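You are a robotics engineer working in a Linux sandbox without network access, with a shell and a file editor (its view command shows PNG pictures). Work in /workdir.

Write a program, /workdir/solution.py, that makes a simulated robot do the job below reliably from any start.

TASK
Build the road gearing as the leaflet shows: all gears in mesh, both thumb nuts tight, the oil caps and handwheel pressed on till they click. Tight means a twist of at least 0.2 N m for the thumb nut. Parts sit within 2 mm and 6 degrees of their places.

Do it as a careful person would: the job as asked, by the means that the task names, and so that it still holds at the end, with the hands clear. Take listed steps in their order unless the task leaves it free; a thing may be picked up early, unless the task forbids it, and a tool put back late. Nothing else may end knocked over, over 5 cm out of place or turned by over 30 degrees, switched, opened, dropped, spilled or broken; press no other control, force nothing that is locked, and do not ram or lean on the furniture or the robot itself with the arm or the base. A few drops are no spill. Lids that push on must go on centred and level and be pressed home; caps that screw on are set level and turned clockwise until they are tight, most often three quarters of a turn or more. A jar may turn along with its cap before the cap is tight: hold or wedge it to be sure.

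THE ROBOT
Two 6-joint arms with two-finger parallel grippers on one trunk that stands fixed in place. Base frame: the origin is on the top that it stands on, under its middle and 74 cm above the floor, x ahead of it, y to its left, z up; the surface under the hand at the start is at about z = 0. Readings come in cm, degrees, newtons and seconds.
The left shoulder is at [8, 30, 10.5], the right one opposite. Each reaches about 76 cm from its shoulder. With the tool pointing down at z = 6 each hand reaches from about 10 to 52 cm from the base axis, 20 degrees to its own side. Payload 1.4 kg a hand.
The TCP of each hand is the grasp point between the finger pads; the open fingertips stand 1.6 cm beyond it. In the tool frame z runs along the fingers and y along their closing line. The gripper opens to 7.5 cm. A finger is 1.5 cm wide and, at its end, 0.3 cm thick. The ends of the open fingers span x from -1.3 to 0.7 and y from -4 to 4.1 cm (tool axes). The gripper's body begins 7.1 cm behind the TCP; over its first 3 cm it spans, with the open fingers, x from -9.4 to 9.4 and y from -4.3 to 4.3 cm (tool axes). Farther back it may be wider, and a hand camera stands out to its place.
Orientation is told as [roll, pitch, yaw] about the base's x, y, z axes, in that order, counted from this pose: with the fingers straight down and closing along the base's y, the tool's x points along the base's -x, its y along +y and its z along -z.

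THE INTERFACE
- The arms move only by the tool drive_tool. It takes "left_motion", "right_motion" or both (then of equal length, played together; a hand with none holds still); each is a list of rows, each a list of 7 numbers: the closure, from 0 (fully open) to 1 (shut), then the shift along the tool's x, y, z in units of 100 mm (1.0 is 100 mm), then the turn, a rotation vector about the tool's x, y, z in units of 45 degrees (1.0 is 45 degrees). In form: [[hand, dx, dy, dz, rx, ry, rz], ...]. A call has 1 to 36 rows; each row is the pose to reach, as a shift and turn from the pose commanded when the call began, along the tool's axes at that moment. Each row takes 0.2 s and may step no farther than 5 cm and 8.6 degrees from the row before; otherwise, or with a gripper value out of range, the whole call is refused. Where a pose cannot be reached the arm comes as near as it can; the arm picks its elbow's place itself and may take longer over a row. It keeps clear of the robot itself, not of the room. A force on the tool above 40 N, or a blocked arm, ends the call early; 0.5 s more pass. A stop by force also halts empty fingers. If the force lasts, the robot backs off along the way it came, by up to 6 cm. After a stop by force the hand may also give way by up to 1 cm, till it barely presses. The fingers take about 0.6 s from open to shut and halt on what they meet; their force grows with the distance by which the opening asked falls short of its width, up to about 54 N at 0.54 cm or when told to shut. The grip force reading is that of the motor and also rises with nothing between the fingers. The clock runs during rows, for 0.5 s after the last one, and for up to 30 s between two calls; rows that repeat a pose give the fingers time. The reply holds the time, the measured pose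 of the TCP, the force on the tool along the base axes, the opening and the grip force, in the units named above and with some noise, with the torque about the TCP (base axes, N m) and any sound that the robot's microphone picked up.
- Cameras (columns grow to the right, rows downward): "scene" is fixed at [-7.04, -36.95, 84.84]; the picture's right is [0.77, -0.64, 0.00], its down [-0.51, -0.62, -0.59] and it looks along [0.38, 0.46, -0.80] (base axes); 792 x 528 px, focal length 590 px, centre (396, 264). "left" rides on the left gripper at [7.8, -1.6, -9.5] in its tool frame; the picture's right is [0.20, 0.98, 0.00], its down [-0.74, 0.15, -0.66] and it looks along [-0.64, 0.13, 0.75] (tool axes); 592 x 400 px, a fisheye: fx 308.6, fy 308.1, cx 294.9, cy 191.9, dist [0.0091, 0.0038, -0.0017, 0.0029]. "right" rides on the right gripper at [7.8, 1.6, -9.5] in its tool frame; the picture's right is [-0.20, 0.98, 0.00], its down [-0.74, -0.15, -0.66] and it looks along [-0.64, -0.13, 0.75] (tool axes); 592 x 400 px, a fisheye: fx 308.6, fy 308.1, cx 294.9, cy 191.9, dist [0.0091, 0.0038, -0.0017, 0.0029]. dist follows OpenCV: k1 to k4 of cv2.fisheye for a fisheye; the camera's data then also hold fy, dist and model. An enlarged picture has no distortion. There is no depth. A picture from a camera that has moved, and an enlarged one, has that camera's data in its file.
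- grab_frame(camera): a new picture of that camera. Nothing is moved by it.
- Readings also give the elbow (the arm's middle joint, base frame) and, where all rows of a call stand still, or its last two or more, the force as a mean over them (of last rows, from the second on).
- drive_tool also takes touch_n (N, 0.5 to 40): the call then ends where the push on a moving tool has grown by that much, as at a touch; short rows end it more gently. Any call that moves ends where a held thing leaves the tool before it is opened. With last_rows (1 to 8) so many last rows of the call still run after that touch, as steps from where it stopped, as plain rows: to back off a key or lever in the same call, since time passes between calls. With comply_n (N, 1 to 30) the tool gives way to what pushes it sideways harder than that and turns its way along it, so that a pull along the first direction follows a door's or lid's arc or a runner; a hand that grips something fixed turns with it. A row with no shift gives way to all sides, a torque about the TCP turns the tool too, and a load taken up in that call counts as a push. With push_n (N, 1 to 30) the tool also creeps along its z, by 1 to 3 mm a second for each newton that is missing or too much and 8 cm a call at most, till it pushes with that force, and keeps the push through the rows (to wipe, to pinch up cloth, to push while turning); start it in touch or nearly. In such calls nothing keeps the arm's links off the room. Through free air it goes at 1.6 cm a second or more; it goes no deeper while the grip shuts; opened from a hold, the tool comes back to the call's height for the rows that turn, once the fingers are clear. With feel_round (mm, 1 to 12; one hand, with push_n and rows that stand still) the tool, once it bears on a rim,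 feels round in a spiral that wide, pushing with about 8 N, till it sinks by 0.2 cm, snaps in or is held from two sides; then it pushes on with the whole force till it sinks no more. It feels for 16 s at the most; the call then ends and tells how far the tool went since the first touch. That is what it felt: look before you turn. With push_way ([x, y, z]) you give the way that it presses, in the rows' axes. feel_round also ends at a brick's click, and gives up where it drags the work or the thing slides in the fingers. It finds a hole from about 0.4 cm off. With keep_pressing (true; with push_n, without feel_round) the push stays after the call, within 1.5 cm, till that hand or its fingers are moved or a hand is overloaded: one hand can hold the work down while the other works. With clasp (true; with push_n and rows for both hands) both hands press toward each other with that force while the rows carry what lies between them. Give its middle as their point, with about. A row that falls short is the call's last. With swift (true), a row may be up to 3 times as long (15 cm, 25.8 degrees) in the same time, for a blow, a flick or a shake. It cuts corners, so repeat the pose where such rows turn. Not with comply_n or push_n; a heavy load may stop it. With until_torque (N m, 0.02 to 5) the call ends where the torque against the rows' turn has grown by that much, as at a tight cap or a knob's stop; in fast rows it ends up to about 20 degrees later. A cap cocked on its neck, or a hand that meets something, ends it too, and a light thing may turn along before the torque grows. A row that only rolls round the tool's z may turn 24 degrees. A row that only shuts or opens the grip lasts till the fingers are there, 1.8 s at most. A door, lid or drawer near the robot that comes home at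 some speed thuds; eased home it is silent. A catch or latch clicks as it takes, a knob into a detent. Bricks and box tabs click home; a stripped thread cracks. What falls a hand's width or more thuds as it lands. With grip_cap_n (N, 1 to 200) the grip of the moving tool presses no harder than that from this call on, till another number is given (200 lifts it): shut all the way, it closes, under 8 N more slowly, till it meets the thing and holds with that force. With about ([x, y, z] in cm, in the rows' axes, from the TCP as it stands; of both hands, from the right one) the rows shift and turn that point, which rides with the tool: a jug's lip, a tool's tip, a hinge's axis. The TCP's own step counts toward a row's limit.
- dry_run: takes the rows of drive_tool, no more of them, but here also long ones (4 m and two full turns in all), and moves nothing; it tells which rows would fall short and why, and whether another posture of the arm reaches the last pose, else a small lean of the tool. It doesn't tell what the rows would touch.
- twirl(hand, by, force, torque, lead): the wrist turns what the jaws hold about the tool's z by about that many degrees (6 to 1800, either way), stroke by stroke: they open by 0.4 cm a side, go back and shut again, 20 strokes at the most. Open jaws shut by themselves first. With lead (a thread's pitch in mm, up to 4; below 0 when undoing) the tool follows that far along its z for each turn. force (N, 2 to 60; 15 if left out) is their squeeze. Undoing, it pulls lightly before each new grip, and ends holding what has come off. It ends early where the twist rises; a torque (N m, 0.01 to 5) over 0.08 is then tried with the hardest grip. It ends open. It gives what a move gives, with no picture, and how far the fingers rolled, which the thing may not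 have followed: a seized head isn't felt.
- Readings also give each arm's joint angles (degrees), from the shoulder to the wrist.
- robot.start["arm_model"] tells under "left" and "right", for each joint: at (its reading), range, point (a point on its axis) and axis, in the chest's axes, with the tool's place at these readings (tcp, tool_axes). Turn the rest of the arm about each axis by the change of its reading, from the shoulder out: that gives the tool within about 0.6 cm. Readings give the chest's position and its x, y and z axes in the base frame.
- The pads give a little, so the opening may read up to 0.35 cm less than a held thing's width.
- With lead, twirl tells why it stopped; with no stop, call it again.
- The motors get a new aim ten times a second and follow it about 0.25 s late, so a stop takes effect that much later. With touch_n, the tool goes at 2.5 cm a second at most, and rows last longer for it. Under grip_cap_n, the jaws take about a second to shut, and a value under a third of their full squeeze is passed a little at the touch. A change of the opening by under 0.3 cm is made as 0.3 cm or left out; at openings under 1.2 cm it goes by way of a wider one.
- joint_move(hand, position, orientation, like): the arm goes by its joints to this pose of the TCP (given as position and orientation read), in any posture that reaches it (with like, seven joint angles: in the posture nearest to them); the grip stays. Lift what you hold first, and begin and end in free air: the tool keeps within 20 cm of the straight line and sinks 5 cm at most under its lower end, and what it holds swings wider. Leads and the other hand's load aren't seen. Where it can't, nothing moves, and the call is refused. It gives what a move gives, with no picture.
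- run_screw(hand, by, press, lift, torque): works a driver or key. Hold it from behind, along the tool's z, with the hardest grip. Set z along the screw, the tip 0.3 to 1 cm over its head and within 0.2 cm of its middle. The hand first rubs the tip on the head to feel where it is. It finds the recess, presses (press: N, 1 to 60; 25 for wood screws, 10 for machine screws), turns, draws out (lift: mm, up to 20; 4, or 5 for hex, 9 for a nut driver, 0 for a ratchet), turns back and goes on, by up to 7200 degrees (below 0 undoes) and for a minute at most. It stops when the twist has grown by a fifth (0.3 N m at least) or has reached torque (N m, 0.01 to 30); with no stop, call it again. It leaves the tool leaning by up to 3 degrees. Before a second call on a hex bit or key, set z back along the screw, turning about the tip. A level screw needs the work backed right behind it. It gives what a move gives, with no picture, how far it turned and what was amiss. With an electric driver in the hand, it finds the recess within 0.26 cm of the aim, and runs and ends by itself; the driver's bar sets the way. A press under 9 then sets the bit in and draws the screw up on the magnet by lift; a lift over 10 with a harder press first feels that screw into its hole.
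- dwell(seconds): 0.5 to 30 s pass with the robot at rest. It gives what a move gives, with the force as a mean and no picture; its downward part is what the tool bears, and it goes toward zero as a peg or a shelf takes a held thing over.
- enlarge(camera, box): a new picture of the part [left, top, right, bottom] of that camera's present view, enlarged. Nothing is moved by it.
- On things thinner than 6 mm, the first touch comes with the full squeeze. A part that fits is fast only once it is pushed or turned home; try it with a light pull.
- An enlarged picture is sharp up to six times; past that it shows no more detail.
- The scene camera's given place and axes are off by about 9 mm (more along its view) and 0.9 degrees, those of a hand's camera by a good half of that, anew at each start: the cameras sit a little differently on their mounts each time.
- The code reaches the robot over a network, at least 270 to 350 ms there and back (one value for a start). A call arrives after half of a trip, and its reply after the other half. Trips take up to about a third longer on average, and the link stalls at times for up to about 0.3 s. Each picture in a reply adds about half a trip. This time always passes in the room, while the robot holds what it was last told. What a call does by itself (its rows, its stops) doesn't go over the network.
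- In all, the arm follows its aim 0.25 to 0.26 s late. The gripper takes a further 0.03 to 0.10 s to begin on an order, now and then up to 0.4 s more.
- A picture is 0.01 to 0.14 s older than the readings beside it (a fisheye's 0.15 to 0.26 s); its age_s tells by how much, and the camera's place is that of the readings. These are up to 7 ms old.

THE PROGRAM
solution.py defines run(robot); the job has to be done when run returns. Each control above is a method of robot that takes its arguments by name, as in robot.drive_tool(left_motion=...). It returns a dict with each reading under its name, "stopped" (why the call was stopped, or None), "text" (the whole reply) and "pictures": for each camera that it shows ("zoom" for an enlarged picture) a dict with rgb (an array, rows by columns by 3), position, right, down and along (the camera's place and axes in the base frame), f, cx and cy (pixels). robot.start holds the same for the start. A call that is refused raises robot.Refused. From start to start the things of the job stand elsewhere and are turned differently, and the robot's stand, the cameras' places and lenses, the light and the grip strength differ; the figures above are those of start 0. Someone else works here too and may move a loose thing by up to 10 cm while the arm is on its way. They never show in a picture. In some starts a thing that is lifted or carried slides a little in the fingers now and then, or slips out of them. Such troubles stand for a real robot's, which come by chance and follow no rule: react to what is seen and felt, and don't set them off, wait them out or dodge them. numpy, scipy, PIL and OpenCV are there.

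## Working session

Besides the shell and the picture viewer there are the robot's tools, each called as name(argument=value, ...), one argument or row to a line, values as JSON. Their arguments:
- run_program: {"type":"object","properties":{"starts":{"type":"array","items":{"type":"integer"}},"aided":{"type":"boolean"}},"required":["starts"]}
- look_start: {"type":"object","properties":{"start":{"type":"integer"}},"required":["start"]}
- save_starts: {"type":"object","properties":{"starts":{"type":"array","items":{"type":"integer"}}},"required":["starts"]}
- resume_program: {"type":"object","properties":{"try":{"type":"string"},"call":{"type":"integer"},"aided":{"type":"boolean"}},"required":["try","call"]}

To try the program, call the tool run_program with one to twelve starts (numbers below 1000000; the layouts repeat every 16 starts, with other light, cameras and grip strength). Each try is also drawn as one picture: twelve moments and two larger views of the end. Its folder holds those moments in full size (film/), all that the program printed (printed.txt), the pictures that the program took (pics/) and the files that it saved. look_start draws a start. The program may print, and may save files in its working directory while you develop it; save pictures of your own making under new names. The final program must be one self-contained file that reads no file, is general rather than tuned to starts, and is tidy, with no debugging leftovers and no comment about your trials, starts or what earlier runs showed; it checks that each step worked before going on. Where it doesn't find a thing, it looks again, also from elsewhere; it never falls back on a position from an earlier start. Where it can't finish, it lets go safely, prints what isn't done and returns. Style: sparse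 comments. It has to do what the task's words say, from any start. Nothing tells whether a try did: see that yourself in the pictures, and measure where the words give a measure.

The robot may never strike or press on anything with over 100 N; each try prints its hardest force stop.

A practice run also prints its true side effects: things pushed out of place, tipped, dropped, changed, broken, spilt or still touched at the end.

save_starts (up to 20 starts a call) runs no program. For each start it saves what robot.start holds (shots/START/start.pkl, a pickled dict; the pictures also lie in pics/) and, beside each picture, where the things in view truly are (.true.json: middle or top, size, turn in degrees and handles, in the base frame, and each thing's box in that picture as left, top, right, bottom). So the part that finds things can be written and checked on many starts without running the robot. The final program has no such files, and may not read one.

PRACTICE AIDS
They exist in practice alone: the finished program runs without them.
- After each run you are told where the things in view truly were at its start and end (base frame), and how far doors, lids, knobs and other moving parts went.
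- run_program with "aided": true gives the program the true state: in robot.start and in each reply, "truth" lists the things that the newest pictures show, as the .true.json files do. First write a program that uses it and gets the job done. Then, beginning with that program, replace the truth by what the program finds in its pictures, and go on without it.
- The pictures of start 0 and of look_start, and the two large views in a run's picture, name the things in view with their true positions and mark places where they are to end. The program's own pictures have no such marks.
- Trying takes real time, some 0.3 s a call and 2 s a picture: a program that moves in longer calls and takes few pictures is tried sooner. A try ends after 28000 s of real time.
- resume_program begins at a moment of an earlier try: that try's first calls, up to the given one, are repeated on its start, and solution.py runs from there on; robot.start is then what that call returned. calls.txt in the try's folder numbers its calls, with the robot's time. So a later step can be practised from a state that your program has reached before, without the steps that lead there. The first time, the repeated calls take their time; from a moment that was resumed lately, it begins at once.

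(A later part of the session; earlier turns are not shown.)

```bash
cd /workdir && ls runs/ | tail -8 && tail -12 runs/035_start9/log.txt | cut -c1-220; echo ----; tail -25 runs/035_start5/log.txt | cut -c1-220
```

```text
031_start224
032_start227
033_start226
034_start231
035_start2
035_start4
035_start5
035_start9
    job.build(); checkpoint(job, 'end')
    ~~~~~~~~~^^
  File "solution.py", line 3002, in build
    if how: WRONG[0] = how == 'flip'; drop(self, rng, how.replace('flip', 'side'))
                                      ~~~~^^^^^^^^^^^^^^^^^^^^^^^^^^^^^^^^^^^^^^^^
  File "solution.py", line 2990, in drop
    job.go(arm, arm.inverse(T)); log('DROP', how, G[:3, 3], heading(G[:3, 1]) / DEG, np.arccos(G[2, 2]) / DEG)
    ~~~~~~^^^^^^^^^^^^^^^^^^^^^
  File "solution.py", line 1825, in go
    raise Trouble(f'there is no clear way for the {arm.name} arm')
<run_path>.Trouble: there is no clear way for the right arm

----
  gap 3.53 of 2.4 force 0.0 [-0.8, 0.5, 0.1]
TROUBLE the fingers missed the bearing bridge  ['advance:2602', 'fetch:2401']
   #181 explore
  bed 36 0.8
  sight [-0.02, -0.13, -0.04] [0.13, -0.05, 0.11]
   #182 sight
  bed 115 0.95
  sight [-0.2, -0.12, -0.2] [-0.11, -0.14, 0.03]
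   #183 sight
  bed 0 0.0
  sight [0.0, 0.0, 0.0] [0.0, 0.0, 0.0]
   #184 sight
   #185 hunt
   #186 hunt
   #187 hunt
EXAMINE bearing bridge [24.94, 13.13, 0.49] found 1.33 [24.83, 14.95, 0.4] tilt 0.0 True
   TRUTH [([24.7, 15.0, 1.2], 89.0, 4, [0.0, 2.3])] real 44 [-91.45]
MOUNT bearing bridge 0.0 left cost 2.87 from [24.83, 14.95, 0.4] to [0.0, 0.0, 7.8] slant [0.0, 0.0] t 739.4
   #188 look
  look [0.61] [-0.17, 0.1, -0.06]
  descent [-0.13, 0.0, 0.15] F [-0.4, 0.7, 1.4]
  gap 2.38 of 2.4 force 50.4 [0.9, 0.0, 1.9]
GOT 5 t 785.6
CHECKPOINT end call 311 t 785.6 real 690
END NOT DONE t 785.6 calls 311
```

```bash
cd /workdir && ./mk exp/full.py && ./py exp/t1.py 4 | tail -3; cat src/59_stray.py
```

```text
relays 3
RESCUE 0.0 oil cap opening 2.4 width 1.7
END ALL DONE t 1484.0 calls 642
# ---------------------------------------------------------------- parts in any posture

def all_postures(kind, n=220):
    """Poses round the origin with the part's axis pointing every way."""
    k = np.arange(n // 2 + 1 if kind.two_ended else n + 1)
    return pose(spin(EZ, 2.4 * k) @ spin(EY, np.arccos(1 - 2 * k / n))) @ pose(p=-kind.middle)


@functools.cache
def resting_tilts(kind):
    """The tilts of its axis at which a part can rest on a level top."""
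    if kind is BRIDGE:
        return np.array([0, 90, 180]) * DEG
    r, low, high = np.array(kind.drums).T
    weight, tilts = r ** 2 * (high - low), np.arange(-1, 182) * DEG
    rim = np.concatenate([kind.outline, np.stack([r, low], 1), np.stack([r, high], 1)]) - [0, weight @ (low + high) / 2 / weight.sum()]
    height = (np.outer(np.abs(np.sin(tilts)), rim[:, 0]) - np.outer(np.cos(tilts), rim[:, 1])).max(1)
    return np.array([tilts[k] for k in range(1, 182) if height[k] <= height[max(k - 8, 0):k + 9].min()])


def unrest(kind, T):
    """How far a part's tilt is beyond the nearest one at which it can rest."""
    off = np.arccos(T[..., 2, 2].clip(-1, 1))[..., None] - resting_tilts(kind)
    return np.take_along_axis(off, np.abs(off).argmin(-1)[..., None], -1)[..., 0]


def may_topple(kind, T):
    """Whether a part that is let go at T may end in another posture."""
    perched = apply(T, kind.skin)[:, 2].min() > 0.2 or kind in (NUT, WHEEL) and lies(kind, T)
    return abs(unrest(kind, T)) > 3 * DEG or perched and kind is not BRIDGE


def come_to_rest(kind, T):
    """The pose tipped about the part's middle to the nearest tilt at which it can rest."""
    def tip(axis, angle):
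        level = spin(EZ, heading(R[..., axis]))
        return level @ spin(EY, angle) @ np.swapaxes(level, -1, -2) @ R
    R = T[..., :3, :3]
    if kind is BRIDGE:
        R = tip(1, np.arcsin(R[..., 2, 1].clip(-1, 1)))
    return pose(tip(2, -unrest(kind, R)), apply(T, kind.middle)) @ pose(p=-kind.middle)


def on_level(kind, T, level=0.0):
    """The pose that a part settles to from T on a level top."""
    T = come_to_rest(kind, T)
    return shifted(T, (level - apply(T, kind.skin)[:, 2].min()) * EZ)


def overturned(kind, T):
    """The part's pose with its ends swapped and its widest stretch in the same place."""
    if kind is BRIDGE:
        return T @ pose(spin(EZ, np.pi), 2 * kind.middle[1] * EY)
    _, low, high = max(kind.drums)
    return T @ pose(spin(EX, np.pi), (low + high) * EZ)


def distinct(kind, scored, apart, angle, n):
    """The best n of some (score, pose) pairs that differ in place or posture."""
    kept = []
    for score, T in sorted(scored, key=lambda s: -s[0]):
        if len(kept) < n and all(norm(apply(T - S, kind.middle)) > apart or angle_between(T[:3, 2], S[:3, 2]) > angle for _, S in kept):
            kept.append((score, T))
    return kept


class Clue:
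    """What one view tells of where a part of some kind is."""

    def __init__(self, bench, view, kind, target, reach):
        self.view, self.kind, self.blocked = view, kind, bench.blocker(view)
        self.chart = chart = bench.chart(view, target, reach + kind.extent + 3, 0.1)
        colour = np.max([chart.shows[c] * (0.4 if c == 'bright' else 1) for c in kind.colours], 0)
        alike = sum((p.kind.solid.at(p.T) for p in bench.parts if set(p.kind.colours) & set(kind.colours)), bench.marks)
        colour = np.where(chart.stamp(alike, 0.2), 0.5 * colour, colour)
        self.colour = np.float32(np.where(view.shows(view.project(chart.P)), colour, 0.3))
        self.usual = {k: np.mean([len(outline_of(k, view)(T).X) for T in shifted(all_postures(kind, 8), target)]) + 1 for k in (kind, kind.blurred)}

    def colour_at(self, X, blur=0.0):
        return self.view.sample(self.chart.behind(X), cv2.GaussianBlur(self.colour, (0, 0), blur / self.chart.step) if blur else self.colour)

    def merits(self, kind, poses, blur, blocked=None):
        """For each of some similar poses: the edges that it explains, and how much more of the part's colour lies inside it than round it."""
        T = poses[len(poses) // 2]
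        c = outline_of(kind, self.view, blocked)(T)
        if len(c.X) < 8:
            return np.zeros(len(poses))
        some = np.argsort(scatter(len(c.X))[:, 0])[:60 if len(poses) > 1 else None]
        X, D = c.X[some], c.D[some]
        edges = edge_scores(self.view, poses, Contour(X, D), blur * self.view.scale(T[:3, 3]))
        ray = unit(X - apply(inv(T), self.view.T[:3, 3]))
        beside = X + np.array([-1, 1])[:, None, None] * max(1.5 * blur, 0.2) * unit(np.cross(D, ray))
        covered = (kind.solid.distance(beside[:, :, None] + np.linspace(-2, 2, 17)[:, None] * kind.radius * ray[:, None], 0.1) < 0.05).any(2)
        weight = np.where(covered, 1 / max(covered.sum(), 1), -1 / max((~covered).sum(), 1))
        return (edges - 0.15) * (len(c.X) / self.usual[kind]) ** 0.7 + 0.6 * self.colour_at(apply(poses, beside.reshape(-1, 3))) @ weight.ravel()


class Hunt:
    """The search for a part, however it lies, in several views of a place. Homes are poses in which it sits in a hole or on a pin."""

    def __init__(self, bench, views, kind, target, reach, homes=()):
        self.kind, self.target, self.reach, self.ground = kind, target, reach, bench.ground()
        self.homes = [T for T in homes if np.abs(T[:2, 3] - target[:2]).max() < reach
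                      and all(p.kind is not kind or norm(p.centre - apply(T, kind.middle)) > 1 for p in bench.parts)]
        self.others = [p.centre for p in bench.parts if p.kind is kind or max(p.kind.extent, kind.extent) < 2]
        self.clues = [Clue(bench, view, kind, target, reach) for view in views]

    def oddness(self, poses):
        """How unlikely poses are, as the part would sink into the ground, float over it or topple."""
        X = apply(poses, self.kind.skin[1:])
        gaps = self.ground.distance(X, 2.0)
        propped = ((gaps < 0.45) & (X[..., 2] - X[..., 2].min(-1, keepdims=True) > gaps + 0.5)).any(-1)
        toppling = np.where(propped, 0.3, 1) * np.minimum(np.abs(unrest(self.kind, poses)) / (20 * DEG), 1)
        rare = np.abs(poses[..., 2, 2]) > 0.5 if self.kind is CAP else (poses[..., 2, 2] < -0.5) & bool(self.kind.wheels)
        centres = apply(poses, self.kind.middle)
        taken = np.any([self.ground.distance(centres) < -0.3] + [norm(centres - P) < 0.95 for P in self.others], 0)
        odd = np.maximum(np.abs(gaps.min(-1) - 0.1) - 0.45, 0) + 0.15 * toppling + 0.08 * rare + taken
        return np.min([odd] + [np.maximum(norm(apply(poses - T, self.kind.skin)).mean(-1) - 0.5, 0) for T in self.homes], 0)

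    def rough_poses(self):
        """Poses within reach of the target in which the part rests on the ground and matches all clues."""
        kind, target, step = self.kind, self.target, float(np.clip(self.kind.extent / 8, 0.22, 0.36))
        across, up = np.arange(-self.reach - kind.extent - 1, self.reach + kind.extent + 1, step), np.arange(-5, 18, step)
        P = grid(target[0] + across, target[1] + across, up)
        gap, strides = self.ground.distance(P, kind.extent + 1), [len(across) * len(up), len(up), 1]
        centres = np.flatnonzero((gap < kind.extent + 0.4) & (P[:, 2] > 0.2) & (P[:, 2] < 13) & (np.abs(P - target)[:, :2].max(1) < self.reach))
        colour = sum(clue.colour_at(P[centres], 0.5 * kind.radius) for clue in self.clues)
        centres, found = centres[np.argsort(9 * (gap[centres] < -0.7) - colour)[:4000]], []
        for T in all_postures(kind):
            least = gap[centres[:, None] + np.round(apply(T, kind.skin[1:]) / step).astype(int) @ strides].min(1)
            poses = shifted(T, P[centres[(least > -0.5) & (least < 0.6)][:400]])
            if len(poses) > 1:
                merits = np.mean([clue.merits(kind.blurred, poses, 0.8 * step) for clue in self.clues], 0) - 0.2 * abs(unrest(kind, T))
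                found += [(merits[k], poses[k]) for k in np.argsort(-merits)[:2]]
        return [T for _, T in distinct(kind, found, 0.8, 25 * DEG, 24)]

    def rough_bars(self):
        """Poses of the bridge all round the line that is greenest in all clues."""
        def poses(lines):
            return pose(spin(EZ, lines[..., 3]) @ spin(EX, lines[..., 4]), lines[..., :3])
        along, span = np.linspace(-13.3, 13.3, 20)[:, None] * EY, np.array([9, 9, 5.5, np.pi / 2, 0.6])
        lines = np.array([[*self.target[:2], 5.5, 0, 0]])
        for count, blur in ((20000, 1.2), (500, 0.8), (500, 0.6), (500, 0.5)):
            lines = (lines[:, None] + scatter(count)[:, :5] * span).reshape(-1, 5)
            X = apply(poses(lines), along)
            green = sum(clue.colour_at(X, blur).mean(1) for clue in self.clues) - np.maximum(-X[..., 2].min(1), 0)
            lines, span = lines[np.argsort(-green)[:12]], blur * np.array([1.5, 1.5, 1.5, 0.1, 0.12])
        return list(poses(lines[0]) @ (yaws(180, 360)[:, None] @ pose(spin(EY, around(12)))).reshape(-1, 4, 4) @ pose(p=-BRIDGE.middle))

    def polished(self, T, at_rest=False):
        """The pose near T that matches all clues best, with its merit."""
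        kind = self.kind
        for size in (0.45, 0.3, 0.2, 0.13):
            d = scatter(201)[:, :6] * size * np.append([1, 1, 1], 1 / kind.levers)
            poses = T @ pose(p=kind.middle) @ twist(d) @ pose(p=-kind.middle)
            poses = come_to_rest(kind, poses) if at_rest else poses
            blur = max(0.5 * size, 0.2 * bool(kind.wheels))
            merits = np.mean([clue.merits(kind.blurred, poses, blur, clue.blocked) for clue in self.clues], 0) - self.oddness(poses)
            T = poses[merits.argmax()]
        return merits.max(), T

    def fitted(self, merit, T):
        """Fits the part to all views in turn, as each may be a little off in where it was taken from."""
        doubt, merits = np.array([0.3, 0.3, 0.3, 0.15, 0.15, 0.15]), []
        for clue in self.clues * 2:
            T = locate(clue.view, self.kind, T, [0.45, 0.45, 0.2, 0, 0, 0], doubt, clue.blocked, effort=600).T
            doubt = np.maximum(0.7 * doubt, [0.15, 0.15, 0.1, 0.05, 0.05, 0.05])
            merits.append(clue.merits(self.kind, T[None], 0.04, clue.blocked)[0])
        return np.mean(merits[len(self.clues):]) - self.oddness(T) + 0.5 * merit, T

    def findings(self, hints=()):
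        """Poses with their merits, the best first; hints are poses to try besides."""
        kind, rough = self.kind, self.rough_bars() if self.kind is BRIDGE else self.rough_poses()
        found = distinct(kind, map(self.polished, rough + self.homes), 0.5, 20 * DEG, 6)
        found += [self.polished(T, True) for T in [T for T in rough if abs(T[2, 2]) < 0.25 and abs(unrest(kind, T)) < 15 * DEG][:3]]
        found += [self.polished(overturned(kind, T)) for _, T in found[:2] if not kind.two_ended]
        found += [(self.polished(T)[0], T) for T in hints]
        return sorted(itertools.starmap(self.fitted, found), key=lambda f: -f[0])

    def settled(self, T):
        """The pose made exact where the part is at home or rests on a level top. With it, whether it is."""
        kind = self.kind
        for home in self.homes:
            if np.abs(T[2, 2] * home[2, 2]) > 0.98 and norm(apply(T - home, kind.middle)) < 0.6:
                return home, True
        for level in (0.0, 1.2, 2.0, PLATE[2]):
            R = on_level(kind, T, level)
            borne = self.ground.distance(apply(R, kind.skin), 1.0).min() < 0.15
            if borne and norm(apply(R - T, kind.skin)).mean() < 0.3 + 0.25 * (level == 0) and abs(unrest(kind, T)) < 12 * DEG:
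                return R, True
        return shifted(T, max(-apply(T, kind.skin)[:, 2].min(), 0) * EZ), False
```

```bash
cd /workdir && cat src/45_parts.py; cat exp/g6.py
```

```text
# ---------------------------------------------------------------- shapes of the parts

MODULE = 0.25
TOOTH = np.array([[-0.31, 0.215], [0.0, 0.185], [0.13, 0.14], [0.25, 0.075]])


def turned_edges(outline, eye, step, plain=()):
    """Creases and outlines, as seen from eye, of a section (radius, height) turned about z."""
    a, b = outline, np.roll(outline, -1, 0)
    normal = unit((b - a)[:, ::-1] * [1, -1])
    far, side, X, D = max(norm(eye[:2]), 1e-6), heading(eye), [np.zeros((0, 3))], [np.zeros((0, 3))]
    for k, (r, z) in enumerate(outline):
        if r > 0 and r not in plain:
            t = around(int(np.clip(2 * np.pi * r / step, 10, 44)))
            both = normal[[k - 1, k]]
            facing = both[:, :1] * (far * np.cos(t - side) - r) + both[:, 1:] * (eye[2] - z) > 0
            sharp, convex = both[0] @ both[1] < 0.8, both[0, 0] * both[1, 1] > both[0, 1] * both[1, 0]
            t = t[facing.all(0) & sharp | (facing[0] != facing[1]) & convex]
            X.append(r * ring(t) + z * EZ)
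            D.append(ring(t + np.pi / 2))
        length = norm(b[k] - a[k])
        if normal[k, 0] > 0.2 and length > 0.2 and r not in plain:
            c = (r - normal[k, 1] / normal[k, 0] * (eye[2] - z)) / far
            n = int(length / step) + 1
            along = a[k] + (np.arange(n)[:, None] + 0.5) / n * (b[k] - a[k])
            for t in side + np.arccos(c) * np.array([-1, 1]) if abs(c) < 1 else ():
                X.append(along[:, :1] * ring(t) + along[:, 1:] * EZ)
                D.append(np.tile(unit((b[k, 0] - r) * ring(t) + (b[k, 1] - z) * EZ), (n, 1)))
    return np.concatenate(X), np.concatenate(D)


def tooth_edges(teeth, z):
    pitch, rise = teeth * MODULE / 2, np.array([-0.14, 0.02, 0.16])
    width = [np.interp(rise + d, *TOOTH.T) for d in (0, 0.01)]
    flank = np.stack([pitch + rise, width[0], z + 0 * rise], 1)
    along = unit(np.stack([0.01 + 0 * rise, width[1] - width[0], 0 * rise], 1))
    X = np.concatenate([flank, flank * [1, -1, 1], [[pitch + MODULE, 0, z]]])
    D = np.concatenate([along, along * [1, -1, 1], [EY]])
    turns = pose(spin(EZ, around(teeth)))
    return apply(turns, X).reshape(-1, 3), apply(turns, D).reshape(-1, 3)


def circle_edges(centre, r, n):
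    return centre + r * ring(around(n)), ring(around(n) + np.pi / 2)


class Turned:
    """A part that is round about its z axis, with its foot at z = 0. Wheels are (teeth, low, high)."""
    likely = 0.38

    def __init__(self, name, colours, outline, grips, wheels=(), two_ended=False):
        self.name, self.colours, self.outline, self.grips = name, colours.split(), np.array(outline, float), grips
        self.wheels, self.two_ended = wheels, two_ended
        self.height = self.outline[:, 1].max()
        self.middle = self.height / 2 * EZ
        drums = [(max(a[0], b[0]), a[1], b[1]) for a, b in zip(outline, outline[1:]) if b[1] > a[1] + 0.2]
        drums += [((n + 2) * MODULE / 2, low, high) for n, low, high in wheels]
        self.drums = [(r, low if low > 0.2 else 0, high if high < self.height - 0.2 else self.height) for r, low, high in drums]
        self.solid = self.matt = Solid(drum(*d) for d in self.drums)
        self.radius = max(d[0] for d in self.drums)
        self.extent = np.hypot(self.radius, self.height / 2)
        self.levers = np.array([self.extent, self.extent, np.inf])
        self.skin = np.concatenate([np.zeros((1, 3))] + [r * ring(around(int(8 + 4 * r))) + z * EZ for r, low, high in self.drums
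                                                         for z in np.linspace(low, high, int((high - low) / 1.2) + 2)])
        section = np.zeros((450, 220), np.uint8)
        whole = self.outline * 50 + [10, 10]
        cv2.fillPoly(section, [np.where(whole[:, :1] > 10, whole, whole * [0, 1]).round().astype(np.int32)], 1)
        self.section = cv2.erode(section, np.ones((5, 5), np.uint8)) > 0
        self.roots = [round(n * MODULE / 2 - 0.3, 2) for n, _, _ in wheels]
        self.blurred = Turned(name, colours, [(r + 0.3 * (r in self.roots), z) for r, z in outline], grips) if wheels else self

    def width(self, z):
        return 2 * max(r for r, low, high in self.drums if low <= z <= high)

    def contains(self, X):
        r, z = norm(X[..., :2]), X[..., 2]
        inside = self.section[np.clip(z * 50 + 10.5, 0, 449).astype(int), np.clip(r * 50 + 10.5, 0, 219).astype(int)]
        for k, (n, low, high) in enumerate(self.wheels):
            rise = r - n * MODULE / 2
            half = np.interp(rise, *TOOTH.T, right=0) - 0.03 if k == 0 else 9.0 * (rise < MODULE)
            inside |= (z > low + 0.03) & (z < high - 0.03) & (rise > -0.4) & (r * np.abs(wrap(heading(X), 2 * np.pi / n)) < half)
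        return inside

    def edges(self, eye, step):
        parts = [turned_edges(self.outline, eye, step, self.roots)]
        for n, low, high in self.wheels[:1]:
            near, back = (high - 0.03, low + 0.06) if eye[2] > low else (low + 0.03, high - 0.06)
            X, D = tooth_edges(n, back)
            parts += [tooth_edges(n, near), (X[::2], D[::2])]
        return map(np.concatenate, zip(*parts))


class Bridge:
    """The bearing bridge, with the world's x and y as it is mounted."""
    name, colours, wheels, two_ended = 'bearing bridge', ['green'], (), False
    height, extent, radius, likely, levers = 1.48, 14.0, 1.2, 0.33, np.array([14, 1.4, 14])
    middle, half = np.array([0, -0.115, 0.4]), np.array([1.2, 13.815, 0.4])
    boss = np.array([[1.2, 0.8], [1.05, 0.8], [1.05, 1.48], [0.7, 1.48], [0.62, 1.4], [0.62, 0.8]])
    holes = [(STUD_Y[0], 0.44), (BUSH_Y[0], 0.62), (STUD_Y[1], 0.44)]
    solid = matt = Solid([slab(middle, half, 0.8)] + [drum(1.05, 0.8, 1.48, 0, y) for y in BUSH_Y[1:]])
    skin = np.concatenate([grid([-1.2, 1.2], np.linspace(-13.8, 13.6, 44), [0, 0.8]), grid([-0.8, 0.8], BUSH_Y[1:], [1.48])])

    def contains(self, X):
        off = np.hypot(X[..., 0], np.abs(X[..., 1:2] - BUSH_Y).min(-1))
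        return (self.solid.distance(X, 0.1) < -0.04) & (off > 0.66)

    def edges(self, eye, step):
        t, y = around(24) + np.pi / 24, np.linspace(-12.9, 12.7, int(np.clip(12 / step, 24, 70)))
        rim = np.concatenate([np.sign(ring(t)) * (self.half - 0.8) + 0.8 * ring(t) + self.middle[1] * EY, grid([-1.2, 1.2], y, [0])])
        along = np.concatenate([ring(t + np.pi / 2), np.tile(EY, (2 * len(y), 1))])
        parts = [(rim + z * EZ, along) for z in (0, 0.8)]
        parts += [circle_edges([0, y, 0.8 * (eye[2] > 0.4)], r, 16) for y, r in self.holes]
        for y in BUSH_Y[1:]:
            X, D = turned_edges(self.boss, eye - y * EY, step, [1.2])
            parts.append((X + y * EY, D))
        return map(np.concatenate, zip(*parts))


class Block:
    """The wooden block in which the axles and pillars come."""
    wheels, middle, half = (), np.array([0, 0, 1.0]), np.array([12.5, 6.0, 1.0])
    holes = np.concatenate([grid([-10.5], [-4.2, 0, 4.2], [2]), [[8, 3.5, 2]]])
    axles, pillars = grid([1.5], [-4.2, 0, 4.2], [0.4]), grid([-4.5], [-3.5, 3.5], [2])
    solid = Solid([slab(middle, half), drum(0.5, 2, 2.8, 9.5, -3.5)])
    marks = Solid([drum(0.7, 1.9, 2, x, y) for x, y, _ in holes] + solid.slabs[1:])

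    def contains(self, X):
        return self.solid.distance(X, 0.1) < -0.04

    def edges(self, eye, step):
        long, short = grid(np.linspace(-12, 12, 40), [-6, 6], [2]), grid([-12.5, 12.5], np.linspace(-5.6, 5.6, 20), [2])
        parts = [(long, np.tile(EX, (80, 1))), (short, np.tile(EY, (40, 1)))] + [circle_edges(c, 0.7, 18) for c in self.holes]
        return map(np.concatenate, zip(*parts))


def bored(outside, bore):
    top = outside[-1][1]
    return [(bore + 0.08, 0), *outside, (bore + 0.08, top), (bore, top - 0.08), (bore, 0.08)]


def tube(radius, height, bore):
    return bored([(radius - 0.05, 0), (radius, 0.05), (radius, height - 0.05), (radius - 0.05, height)], bore)


AXLE = Turned('stub axle', 'grey', [(0, 0), (0.44, 0), (0.6, 0.16), (0.6, 6.34), (0.44, 6.5), (0, 6.5)], [5.2, 4.2, 3.25], two_ended=True)
PINION = Turned('pinion shaft', 'yellow grey bright', [(0, 0), (0.44, 0), (0.6, 0.16), (0.6, 1.55), (1.2, 1.55), (1.2, 2.45), (0.9, 2.45), (0.9, 5.5),
                                 (0.6, 5.5), (0.6, 7.98), (0.43, 8.15), (0, 8.15)], [6.7, 4.4], [(12, 1.55, 2.45)])
SHORT = Turned('short spacer', 'yellow bright', tube(1, 1, 0.62), [0.85], two_ended=True)
TALL = Turned('tall spacer', 'yellow bright', tube(1, 2, 0.62), [1.2], two_ended=True)
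DOUBLE = Turned('double gear', 'grey', bored([(3.2, 0), (3.2, 0.9), (1.2, 0.9), (1.2, 2), (1, 2), (1, 3.1), (0.95, 3.15)], 0.62), [2.88],
                [(28, 0, 0.9), (12, 0.9, 2)])
FINAL = Turned('final drive gear', 'grey', bored([(3.2, 0), (3.2, 0.9), (1.1, 0.9), (1.1, 2.1), (1.05, 2.15)], 0.62), [1.8], [(28, 0, 0.9)])
PILLAR = Turned('pillar', 'grey', tube(0.8, 5.2, 0.44), [4.0, 2.6], two_ended=True)
NUT = Turned('thumb nut', 'yellow bright', bored([(0.72, 0), (0.72, 0.55), (1.36, 0.55), (1.36, 1.44)], 0.44), [1.2])
CAP = Turned('oil cap', 'yellow bright', [(0, 0), (0.5, 0), (0.6, 0.1), (0.6, 0.6), (0.75, 0.6), (0.85, 0.69), (0.85, 1.71), (0.76, 1.8),
                                          (0.69, 1.8), (0.56, 1.96), (0.38, 2.09), (0.2, 2.16), (0, 2.19)], [1.25])
WHEEL = Turned('handwheel', 'red', [(0.62, 0.08), (0.7, 0), (0.94, 0), (1, 0.06), (1, 1.2), (1.89, 1.2), (1.96, 1), (2.33, 1), (2.4, 1.07), (2.4, 1.77),
                                    (2.33, 1.84), (1.96, 1.84), (1.89, 1.63), (1, 1.63), (0.9, 1.84), (0, 1.84), (0, 1.5), (0.62, 1.5)], [1.5])
BRIDGE, BLOCK = Bridge(), Block()
BRIDGE.blurred = BRIDGE
PINION.matt = Solid([drum(1.5, 1.55, 2.45), drum(0.9, 2.45, 5.5), drum(0.45, 8.05, 8.15)])
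KIT = {PINION: 1, AXLE: 3, SHORT: 1, TALL: 1, DOUBLE: 2, FINAL: 1, PILLAR: 2, BRIDGE: 1, NUT: 2, WHEEL: 1, CAP: 3}
RIVAL = {SHORT: TALL, TALL: SHORT, DOUBLE: FINAL, FINAL: DOUBLE}


# ---------------------------------------------------------------- finding a part's pose

RAY_STEPS = np.concatenate([[0.06, 0.12], np.arange(0.2, 3, 0.14), np.arange(3, 11, 0.3)])


def outline_of(kind, view, blocked=None):
    """The function that gives a part's visible contour at a pose; blocked tells which world points hide it."""
    def contour(T):
        eye = apply(inv(T), view.T[:3, 3])
        X, D = kind.edges(eye, 9 / np.clip(view.scale(apply(T, kind.middle)), 30, 70))
        keep = view.inside(view.project(apply(T, X)), -0.25 * view.h) & (np.abs((unit(eye - X) * D).sum(1)) < 0.97)
        X, D = X[keep], D[keep]
        rays = X[:, None] + RAY_STEPS[:, None] * unit(eye - X)[:, None]
        keep = ~kind.contains(rays[:, :34]).any(1)
        if blocked and keep.any():
            keep[keep] = ~blocked(apply(T, rays[keep])).any(1)
        return Contour(X[keep], D[keep])
    return contour


def agreement(view, T, c):
    return float(edge_scores(view, T[None], c, 1.3)[0]) if len(c.X) > 5 else 0.0


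def tooth_phase(view, T, kind, wheel, blocked):
    """The turn about the part's axis at which a tooth of that wheel points along its x, and how plainly it shows."""
    n, _, high = wheel
    eye, turns = apply(inv(T), view.T[:3, 3]), np.linspace(-1, 1, 25)[:-1] * np.pi / n
    X, D = tooth_edges(n, high if eye[2] > high else wheel[1])
    rays = X[:, None] + RAY_STEPS[:, None] * unit(eye - X)[:, None]
    keep = ~kind.contains(rays[:, 2:34]).any(1) & ~blocked(apply(T, rays)).any(1)
    if keep.sum() < 10:
        return 0.0, 0.0
    sigma = 0.04 * view.scale(T[:3, 3])
    scores = edge_scores(view, T @ pose(spin(EZ, turns)), Contour(X[keep], D[keep]), sigma)
    return turns[scores.argmax()], scores.max() - np.median(scores)


def locate(view, kind, T, span, doubt, blocked, axes=np.eye(3), effort=700):
    """Fits a part near pose T. Span is how far to search and doubt the prior's spread, as twists about its middle."""
    frame, cov = pose(axes, apply(T, kind.middle)), np.diag(np.square(doubt))
    size, contour = view.scale(frame[:3, 3]), outline_of(kind, view, blocked)
    c = contour(T)
    if len(c.X) < 8:
        return Fit(T, cov, 0.0, 0)
    some = np.argsort(scatter(len(c.X))[:, 0])[:130]
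    roll = np.pi / kind.wheels[0][0] if kind.wheels else 0.0
    found = search(view, T, frame, Contour(c.X[some], c.D[some]), span, effort * (3 if roll else 1), roll)
    if roll:
        T = pose(aligning(found[:3, 2], T[:3, 2]) @ found[:3, :3], T[:3, 3])
        cov = cov + np.pad(np.outer(axes.T @ T[:3, 2], axes.T @ T[:3, 2]), (3, 0))
    reaches = np.maximum(np.array([0.11, 0.07, 0.04]) * size, [3, 2, 1.5])

    def fit_from(start, reaches, prior=T):
        fit = refine(view, start, frame, cov, contour, reaches, prior)
        fit.score = agreement(view, fit.T, contour(fit.T))
        return fit

    def best():
        return max(fits, key=lambda fit: fit.score + fit.support)
    fits = [fit_from(found, reaches)]
    if kind is BRIDGE:
        # Its long edges, which weigh most, fit as well wherever it is along them.
        for steps in ((0, 0.35, 0.7, 1.1, 1.6, -0.35, -0.7, -1.1, -1.6), (0, 0.25, -0.25), (0,)):
            fits += [fit_from(S, [5, 3, 2, 1.5], S) for S in best().T @ pose(p=np.outer(steps, EY))]
    elif size > 45 and fits[0].support < 0.75 and not roll:
        # Close by, chamfers show as twin edges, of which the fit may have taken the wrong ones.
        fits += [fit_from(T, reaches)] + [fit_from(shifted(fits[0].T, view.T[:3, :3] @ d), reaches[[1, 2, 2]]) for d in 0.1 * ring(around(6))]
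    return best()


# bridge drop practice
class Got(BaseException): pass
def truth(job):
    t = job.robot.grab_frame(camera='scene').get('truth') or []; y0 = min((9.4, 4.4, -.6), key=lambda y: abs(y + job.arms[0].station[1, 3]))
    return [(np.round(np.add(x['centre'], [-25.5, -y0 - .05, 0]), 1).tolist(), x['yaw'], x.get('tilt'), x.get('foot_top_z')) for x in t if 'bridge' in x['name']]
def insert(self, plan): raise Got
Job.insert = insert
_examine = Lookout.examine
def examine(self, kind, *a):
    t = time.time(); r = _examine(self, kind, *a); log('   TRUTH', truth(self), 'real', round(time.time() - t), [heading(p.T[:3, 1]) / DEG for p in self.parts if p.kind is BRIDGE]); return r
Lookout.examine = examine
_righting = Hands.righting_place; WRONG = [0]
def righting_place(self, arm, part, hold, gap):
    if WRONG[0] and gap < 1.5:
        F = pose(spin(EY, np.pi), 0.8 * EZ); WRONG[0] -= 1; log('WRONG WAY')
        goal, T = _righting(self, arm, part, hold @ F, gap)
        return (None, None) if goal is None else (T @ hold, T)
    return _righting(self, arm, part, hold, gap)
Hands.righting_place = righting_place
def drop(job, rng, how):
    arm = job.laden()
    for _ in range(300):
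        if how == 'side':
            P = job.spare_places(arm.load, postures(BRIDGE)); P = [T for T in P if T[2, 3] < .1][rng.integers(20)]
            G = shifted(P, 3.5 * EZ) @ pose(spin(EY, rng.choice([-1, 1]) * rng.uniform(55, 75) * DEG))
        elif how == 'edge': G = pose(spin(EZ, rng.uniform(-25, 25) * DEG) @ spin(EY, rng.uniform(-40, 40) * DEG), [rng.choice([-1, 1]) * rng.uniform(4.5, 8), rng.uniform(-6, 6), rng.uniform(7, 11)])
        else: G = pose(spin(EZ, rng.uniform(-60, 60) * DEG), [rng.uniform(-2, 6), rng.uniform(-4, 4), 11.5])
        T = G @ inv(arm.hold)
        if reach_costs(arm, T[None], job.solid(), np.array([5.0]), (0.0, 2.0))[0] < np.inf and room(arm, arm.inverse(T)[None], job.solid(), arm.gap, True)[0] > .3: break
    job.go(arm, arm.inverse(T)); log('DROP', how, G[:3, 3], heading(G[:3, 1]) / DEG, np.arccos(G[2, 2]) / DEG)
    part, arm.load = arm.load, None; arm.grip(5.0)
    if how == 'side': arm.move(arm.T @ pose(p=-2.5 * EZ), learn=0)
    arm.load = part; job.recover(job.seats[11]); log('   TRUTH', truth(job))
def build(self):
    if self.cells is None: self.survey()
    rng = np.random.default_rng(int(abs(self.robot.start['left_position'][0]) * 1000) + 1); LIMIT[0] = 3000
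    for k, how in enumerate(CASES + [None]):
        try: self.complete(self.seats[11])
        except Got: log('GOT', k, 't', self.robot.t)
        except Trouble: log('GAVE UP', traceback.format_exc()); return
        save()
        if how: WRONG[0] = how == 'flip'; drop(self, rng, how.replace('flip', 'side'))
Job.build = build
CASES = ['side', 'flip', 'edge', 'over', 'edge']
```

```bash
cd /workdir && cat src/58_bench.py
```

```text
# ---------------------------------------------------------------- what lies on the bench

BED_MARKS = Solid([drum(1.19, 2.6, 3.6, 0, y) for y in BUSH_Y] + [drum(0.4, 2.6, STUD_TOP, 0, y) for y in STUD_Y]
                  + [drum(0.6, 2.6, 3.0, x, y) for x, y, _ in BOLTS])
BED = Solid([slab([0, 0, 0.95], [5.4, 15.8, 0.95]), slab([0, 0, 1.3], [*PLATE[:2], 1.3])]) + BED_MARKS
TABLE = Solid([slab([0, 0, -10], [200, 200, 10])])
REST = Solid([slab([0, 0, 0.15], [0.75, 10, 0.15])] + [slab([0, y, 0.6], [2, 0.7, 0.6]) for y in (-10.2, 10.2)])
LEAN = pose(spin(EY, 30 * DEG))
LEAFLET = (Solid([slab([0.5, 0, 15.2], [0.5, 21, 15.2])]).at(LEAN)
           + Solid([slab([x, 0, (x - 1.5) * 0.86], [1.5, 21.3, (x - 1.5) * 0.86]) for x in np.arange(4.5, 18, 3)]))
LEAFLET_BERTH = Solid([slab([0.5, 0, 18], [0.5, 23, 14.5])]).at(pose(spin(EY, 26 * DEG))) + Solid([slab([16, 0, 13], [6, 23, 13])])


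def sheet_at(z, half):
    return Solid([slab([0, 0, z], [*half[:2], 0])])


def find_bed(view, middle, half, turns):
    """The bed's pose, roughly, where a view puts it."""
    chart = Chart(view, [*middle[:2], PLATE[2]], half, 0.5)
    area, T = chart.scan([(sheet_at(PLATE[2], PLATE), 2 * ramp(redness(chart.rgb), 0.2, 0.1) - 1)], turns)
    return T if area > 40 else None


def lies(kind, T):
    return kind is BRIDGE or abs(T[2, 2]) < 0.9


def upside_down(kind, T):
    return T[2, 2] < -0.5 and not kind.two_ended


def is_long(kind, T):
    """Whether a lying part is long enough to rest on other things with one end."""
    return kind.extent > 3 and lies(kind, T)


def long_axes(kind, T):
    """Level axes with x along a lying part."""
    return spin(EZ, heading(T[:3, 1 if kind is BRIDGE else 2])) if lies(kind, T) else np.eye(3)


def reversed_pose(kind, T):
    return turned(T, apply(T, kind.middle), EZ, np.pi)


def touch_down(kind, T, way, solid):
    """Slides a part along a rising way, and tips a long one, to the lowest pose in which it rests on the solid."""
    steps, solid, best = np.arange(-3, 4, 0.05)[:, None] * way / way[2], solid.widened(-0.35), (np.inf, T)
    for drop in np.arange(-1.0, 1.01, 0.2) if is_long(kind, T) else [0.0]:
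        S = turned(T, apply(T, kind.middle), long_axes(kind, T)[:, 1], drop / kind.extent)
        clear = solid.distance(apply(S, kind.skin) + steps[:, None], 0.5).min(1) > -0.02
        if clear.any():
            best = min(best, (steps[clear.argmax(), 2] + 0.1 * abs(drop), shifted(S, steps[clear.argmax()])), key=lambda b: b[0])
    return best[1]


def tipped(kind, tilt):
    """Poses round the origin in which a part touches the table with its axis at that tilt, in degrees."""
    T = pose(spin(EY, tilt * DEG)) @ pose(p=-kind.middle)
    T = shifted(T, -apply(T, kind.skin)[:, 2].min() * EZ)
    return yaws(10 if kind.height > 4 else 20, 180 if kind.two_ended and tilt == 90 else 360) @ T


@functools.cache
def postures(kind):
    """Sets of poses, round the origin, in which a part is commonly found."""
    if kind is BRIDGE:
        return [yaws(3) @ pose(p=[0, -kind.middle[1], 0.6])]
    tilts = (101.7, 70) if kind is PINION else () if kind in (DOUBLE, FINAL, WHEEL, NUT) else (90,)
    return [np.eye(4)[None]] + [tipped(kind, tilt) for tilt in tilts]


class Bench:
    """What is known of the table: the furniture, the parts, and where it was seen to be bare."""

    def __init__(self, robot):
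        self.robot, self.arms = robot, [Arm(robot, 'left'), Arm(robot, 'right')]
        self.parts, self.furniture, self.marks = [], BED, BED_MARKS
        self.decks = [(PLATE[2], sheet_at(PLATE[2], PLATE))]
        self.scene = self.block = self.rest = self.cells = self.bare = self.charted = None
        self.fence, self.berth, self.refuted, self.oddities, self.lost = Solid([]), Solid([]), [], [], None
        self.last_seen, self.homes, self.combed = {}, {}, {}

    def things(self, *without):
        carried = [a.load for a in self.arms]
        return sum((p.kind.solid.at(p.T) for p in self.parts if p not in without and p not in carried), Solid([]))

    def ground(self, *without):
        return TABLE + self.furniture + self.things(*without)

    def solid(self, *without):
        return self.ground(*without) + self.fence + self.berth

    def robot_solid(self):
        return sum((arm_solid(a) + stand_solid(a) for a in self.arms), Solid([]))

    def blocker(self, view, part=None):
        """The function that tells which world points would hide a part from a view."""
        solid, arm = self.ground(part), view.arm
        if arm is None:
            return lambda X: solid.distance(X, 0.05) < -0.05
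        tool = view.T @ inv(arm.mount())
        if arm.load not in (None, part):
            solid += arm.load.kind.solid.at(tool @ arm.hold)
        return lambda X: (solid.distance(X, 0.05) < -0.05) | in_fingers(apply(inv(tool), X), arm.gap, 0.05)

    def missing(self):
        """The kinds of which too few are known. One of two look-alikes stands in for the other."""
        spare = {kind: sum(p.kind is kind for p in self.parts) - n for kind, n in KIT.items()}
        return [kind for kind, n in spare.items() if n < 0 and n + max(spare.get(RIVAL.get(kind), 0), 0) < 0]

    def surplus(self):
        """The loose parts of kinds of which there seem to be too many."""
        return [p for p in self.parts if not p.seat and sum(q.kind is p.kind for q in self.parts) > KIT[p.kind]]

    def was_refuted(self, kind, T):
        return any(p.kind is kind and lies(kind, p.T) == lies(kind, T) and norm(p.centre - apply(T, kind.middle)) < 1.5 for p in self.refuted)

    def in_range(self, P):
        x, y, _ = np.moveaxis(apply(inv(self.arms[0].station), P), -1, 0)
        return (x > -1) & (x < 62) & (np.abs(y) < 53)

    def scene_view(self, X=None, margin=0.0):
        """The scene camera's picture, or an enlarged one of the points X."""
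        if X is None:
            view = View(self.robot.grab_frame(camera='scene')['pictures']['scene'])
        else:
            uv, size = self.scene.project(X), np.array([self.scene.w, self.scene.h])
            pad = margin * self.scene.scale(np.mean(X, 0))
            box = [*np.clip(uv.min(0) - pad, 0, size - 30), *np.clip(uv.max(0) + pad, 30, size)]
            view = View(self.robot.enlarge(camera='scene', box=[int(b) for b in box])['pictures']['zoom'])
        if self.scene is not None:
            view.T = self.scene.T
            view.hidden = view.cover(self.robot_solid(), 0.8 * view.scale(0 * EZ))
        return view

    def find_station(self):
        """Finds the bed, and by it where the robot and the scene camera stand in the world. False if too little of it shows."""
        self.scene = self.scene_view()
        self.scene.T, self.scene.hidden[:] = self.scene.read, 0
        rough = find_bed(self.scene, [30, 0], 45, yaws(5))
        if rough is None:
            return False
        view, fits = self.scene_view(apply(rough, grid([-6, 6], [-17, 17], [PLATE[2]]))), []
        view.hidden[:] = 0
        for turn in yaws(180, 360):
            view.T = inv(rough @ turn) @ self.scene.read
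            J = np.stack([untwist(inv(view.T) @ twist(1e-4 * d) @ view.T) / 1e-4 for d in np.diag([1, 1, 0, 0, 0, 3 * DEG])], 1)
            fits.append(sight_bed(view, np.diag([1, 1, 1.5, DEG, DEG, DEG]) ** 2 + J @ J.T, [30, 20, 16, 12, 9, 7, 4, 2.5, 2], rough=16))
        fit = max(fits, key=lambda f: f.count)
        log('station', [f.support for f in fits])
        # Taken the wrong way round, the bed matches all but its bushes.
        if fit.support < 0.74:
            return False
        self.scene.T = fit.T
        bed = self.scene.read @ inv(self.scene.T)
        for arm in self.arms:
            arm.station = inv(pose(spin(EZ, heading(bed[:3, 0])), bed[:3, 3] * [1, 1, 0]))
        return True

    def chart(self, view, middle=(0, 0, 0), half=64, step=0.25):
        """A chart of what a view shows beside the known things."""
        chart = Chart(view, middle, half, step)
        covered = chart.stamp(self.furniture, 0.35)
        chart.seen &= ~chart.stamp(self.things() + self.marks, 0.25) & self.in_range(chart.P)
        chart.sort_colours(~covered)
        chart.open = chart.seen & ~covered
        chart.shows['red'] *= ~chart.stamp(BED, 0.6)
        chart.shows['yellow'] *= np.where(covered, chart.shows['gold'], 1)
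        return chart

    def find_leaflet(self):
        view, ahead = self.scene_view(), heading(self.arms[0].station[:3, 0]) / DEG
        chart = self.chart(view, apply(self.arms[0].station, [45, 0, 0]), 45, 0.4)
        paper = chart.shows['grey'] - chart.shows['bare']
        area, T = chart.scan([(Solid([slab([0, 0, 1], [0, 21, 1])]).at(LEAN), paper), (Solid([slab([-0.8, 0, 0], [0.8, 21, 0])]), -paper)],
                             yaws(2, ahead + 31, ahead - 30))
        if area > 45:
            self.furniture, self.marks, self.berth = self.furniture + LEAFLET.at(T), self.marks + LEAFLET.at(T), LEAFLET_BERTH.at(T)
        log('leaflet', area, T[:2, 3], heading(T[:3, 0]) / DEG)

    def find_block(self, view, enlarged):
        """Finds the block with the axles and pillars, if most of it shows."""
        chart = self.chart(view, 2 * EZ, 64, 0.4)
        area, T = chart.scan([(sheet_at(2, BLOCK.half), (chart.shows['wood'] - 0.5 * chart.shows['bare']) * chart.open)], yaws(4))
        if area < 40:
            return
        close = enlarged(apply(T, grid([-12.5, 12.5], [-6, 6], [0, 7])), 2.5)
        if close is None:
            return
        fit = max((locate(close, BLOCK, T @ turn, [2, 2, 0, 0, 0, 0.08], [1.5, 1.5, 0.01, 0.001, 0.001, 0.1], self.blocker(close), effort=1500)
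                   for turn in yaws(180, 360)), key=lambda f: f.score)
        shown = close.shows(close.project(apply(fit.T, grid(np.linspace(-12, 12, 13), np.linspace(-6, 6, 7), [2])))).mean()
        log('block', area, fit.T[:2, 3], heading(fit.T[:3, 0]) / DEG, fit.score, 'shown', shown)
        note('block', close, None, fit)
        if fit.score > 0.3 or AXLE not in self.last_seen:
            self.last_seen[AXLE] = T[:3, 3]
        if shown > 0.75 and fit.score > 0.3:
            self.block = fit.T
            self.furniture, self.marks = self.furniture + BLOCK.solid.at(fit.T), self.marks + BLOCK.marks.at(fit.T)
            self.decks.append((2.0, sheet_at(2, BLOCK.half).at(fit.T)))
            self.parts += [Part(kind, pose(p=p)) for kind, feet in ((AXLE, BLOCK.axles), (PILLAR, BLOCK.pillars)) for p in apply(fit.T, feet)]

    def find_rest(self, view, enlarged):
        """Finds the bridge and, near it, the wooden rest on which it comes."""
        self.find_parts(view, enlarged, [BRIDGE])
        for bridge in (p for p in self.parts if p.kind is BRIDGE):
            chart = self.chart(enlarged(bridge.centre[None], 22) or view, bridge.centre * [1, 1, 0], 22, 0.15)
            area, T = chart.scan([(REST, (chart.shows['wood'] - chart.shows['bare']) * chart.open)], yaws(3))
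            self.rest = T if area > 12 else pose(long_axes(BRIDGE, bridge.T) @ spin(EZ, np.pi / 2), bridge.centre * [1, 1, 0])
            self.furniture += REST.at(self.rest)
            bridge.T = touch_down(BRIDGE, bridge.T, view.T[:3, 3] - bridge.centre, self.ground(bridge))
            log('rest', area, T[:2, 3], heading(T[:3, 0]) / DEG)

    def explore(self, view, enlarged):
        """Identifies what a view shows beside the known things, at first only the block; enlarged(points, margin) gives closer pictures."""
        kinds = () if self.block is None else KIT
        if self.block is None:
            self.find_block(view, enlarged)
        elif self.rest is None:
            self.find_rest(view, enlarged)
        self.find_parts(view, enlarged, kinds)

    def find_parts(self, view, enlarged, kinds):
        chart = self.chart(view)
        self.cells, bare = chart.P, swell(chart.open & (chart.shows['bare'] > 0.3), 1) & chart.open
        self.bare = bare if self.bare is None else self.bare | bare
        self.charted = chart
        for X in sorted(chart.blobs({c for kind in kinds for c in kind.colours}), key=lambda X: norm(X.mean(0)))[:25]:
            if not set(kinds) & set(self.missing()):
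                break
            middle = (X.min(0) + X.max(0)) / 2
            half = max(norm(X - middle).max() + 3, 7)
            close = enlarged(middle[None], half)
            for _ in range(0 if close is None else 4):
                part = self.identify(close, X, middle, half, kinds)
                if part is None:
                    break
                self.parts.append(part)

    def landing(self, eye, X):
        """Where the line of sight through X comes down on something."""
        P = np.linspace(eye, X, 200)
        return P[(self.ground().distance(P) < 0.6).argmax()]

    def identify(self, view, X, middle, half, kinds):
        """The part that best explains what is still unknown near the table points X, or None."""
        chart = self.chart(view, middle, half, 0.1)
        blob = np.zeros((chart.n, chart.n), bool)
        blob[tuple(np.clip((X - chart.P[0, 0])[:, 1::-1] / chart.step + 0.5, 0, chart.n - 1).astype(int).T)] = True
        blob, eye = swell(blob, 8) & chart.seen, view.T[:3, 3]
        odd = blob & (sum(chart.shows[c] for c in ('red', 'green', 'yellow', 'grey')) > 0.5)
        level = next((z for z, top in self.decks if (chart.stamp(top) & odd).sum() > 0.85 * odd.sum()), 0.0)
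        kinds = [k for k in kinds if k not in (AXLE, PILLAR) or k in self.missing()]
        matches = {k: np.max([chart.shows[c] for c in k.colours], 0) * blob for k in kinds}
        plain, guesses = chart.shows['bare'] * chart.open, []

        def likeness(kind, T):
            """How well the part's outline at T holds its colours in and keeps them out."""
            inner, whole = chart.stamp(kind.matt.at(T)), chart.stamp(kind.solid.at(T), 0.1)
            if not inner.any() or view.shows(view.project(chart.P[inner])).mean() < 0.8:
                return 0.0
            lit = matches[kind] * (1 - chart.shows['yellow'] + chart.shows['gold']).clip(0, 1)
            return float(((matches[kind] - plain)[inner].sum() - 1.5 * lit[swell(whole, 5) & ~whole].sum()) / inner.sum())
        for kind in (k for k in kinds if matches[k].sum() * chart.step ** 2 > 0.7):
            for turns in postures(kind):
                area, T = chart.scan([(kind.matt, matches[kind] - plain)], turns)
                guesses.append((likeness(kind, T) + 0.1 * np.log(max(area, 0.1)), shifted(T, (eye - T[:3, 3]) * level / eye[2]), kind))
        guesses = sorted((g for g in guesses if g[0] > 0.3 and (view.arm or not self.was_refuted(g[2], g[1]))), key=lambda g: -g[0])[:6]
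        best, merit = None, 0.55
        for weight, T, kind in (g for g in guesses if g[0] > guesses[0][0] - 0.4):
            fit = self.fit_loose(view, kind, T, (0.4, 0.1), self.blocker(view), True)
            worth = fit.score + 0.5 * likeness(kind, fit.T) - 0.12 * (kind is not PINION and lies(kind, T) != (kind in (CAP, BRIDGE)))
            log('    guess', kind.name, 'lies' if lies(kind, T) else '', weight, fit.score, worth)
            note('guess', view, kind, fit)
            if fit.score > 0.28 and worth > merit and self.things().distance(apply(fit.T, kind.middle)) > 0:
                best, merit = Part(kind, fit.T), worth
        if best and (is_long(best.kind, best.T) or self.furniture.distance(apply(best.T, best.kind.skin)).min() < -0.6):
            best.T = touch_down(best.kind, best.T, eye - best.centre, self.ground())
        log('  found', best and best.kind.name, best.centre if best else middle, merit)
        note('identify', chart, best, guesses)
        return best

    def fit_loose(self, view, kind, T, reach, blocked, unsure=False):
        """Fits a loose part within reach (level, plumb) of T; if its posture is unsure, also reversed and leaning."""
        level, plumb = reach
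        starts, span, doubt = [T], [level, level, 0, 0, 0, 0], [level, level, plumb, 0.01, 0.01, 0.001]
        axes, centre = long_axes(kind, T), apply(T, kind.middle)
        if kind is BRIDGE:
            span[5], doubt[2:] = 0.05, [0.5, 0.25, 0.04, 0.1]
            starts += [turned(T, centre, axes[:, 0], roll) for roll in (-0.4, 0.4) if unsure]
            starts += [come_to_rest(kind, T)] * bool(abs(unrest(kind, T)) > 3 * DEG)
        elif lies(kind, T):
            span[5], doubt[5] = 0.2, 0.2
            if is_long(kind, T):
                span[4], doubt[2], doubt[4] = 0.2 * unsure, 0.3, 0.15
        if unsure and lies(kind, T) and not kind.two_ended:
            starts += [reversed_pose(kind, S) for S in starts]
        fits = [locate(view, kind, S, span, doubt, blocked, axes) for S in starts]
        return max(fits, key=lambda f: f.score - 0.25 * min(abs(unrest(kind, f.T)), 0.25) * (kind is BRIDGE))

    def fit_tumbled(self, view, kind, T, blocked):
        """Fits a loose part near T that may lean any way."""
        fits = [locate(view, kind, T, [0.8, 0.8, 0, span, span, span], [0.6, 0.6, 0.15, *[0.07 + span / 2] * 3], blocked, effort=effort)
                for span, effort in ((0, 700), (0.25, 5000))]
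        return fits[fits[1].score > fits[0].score + 0.04]
```

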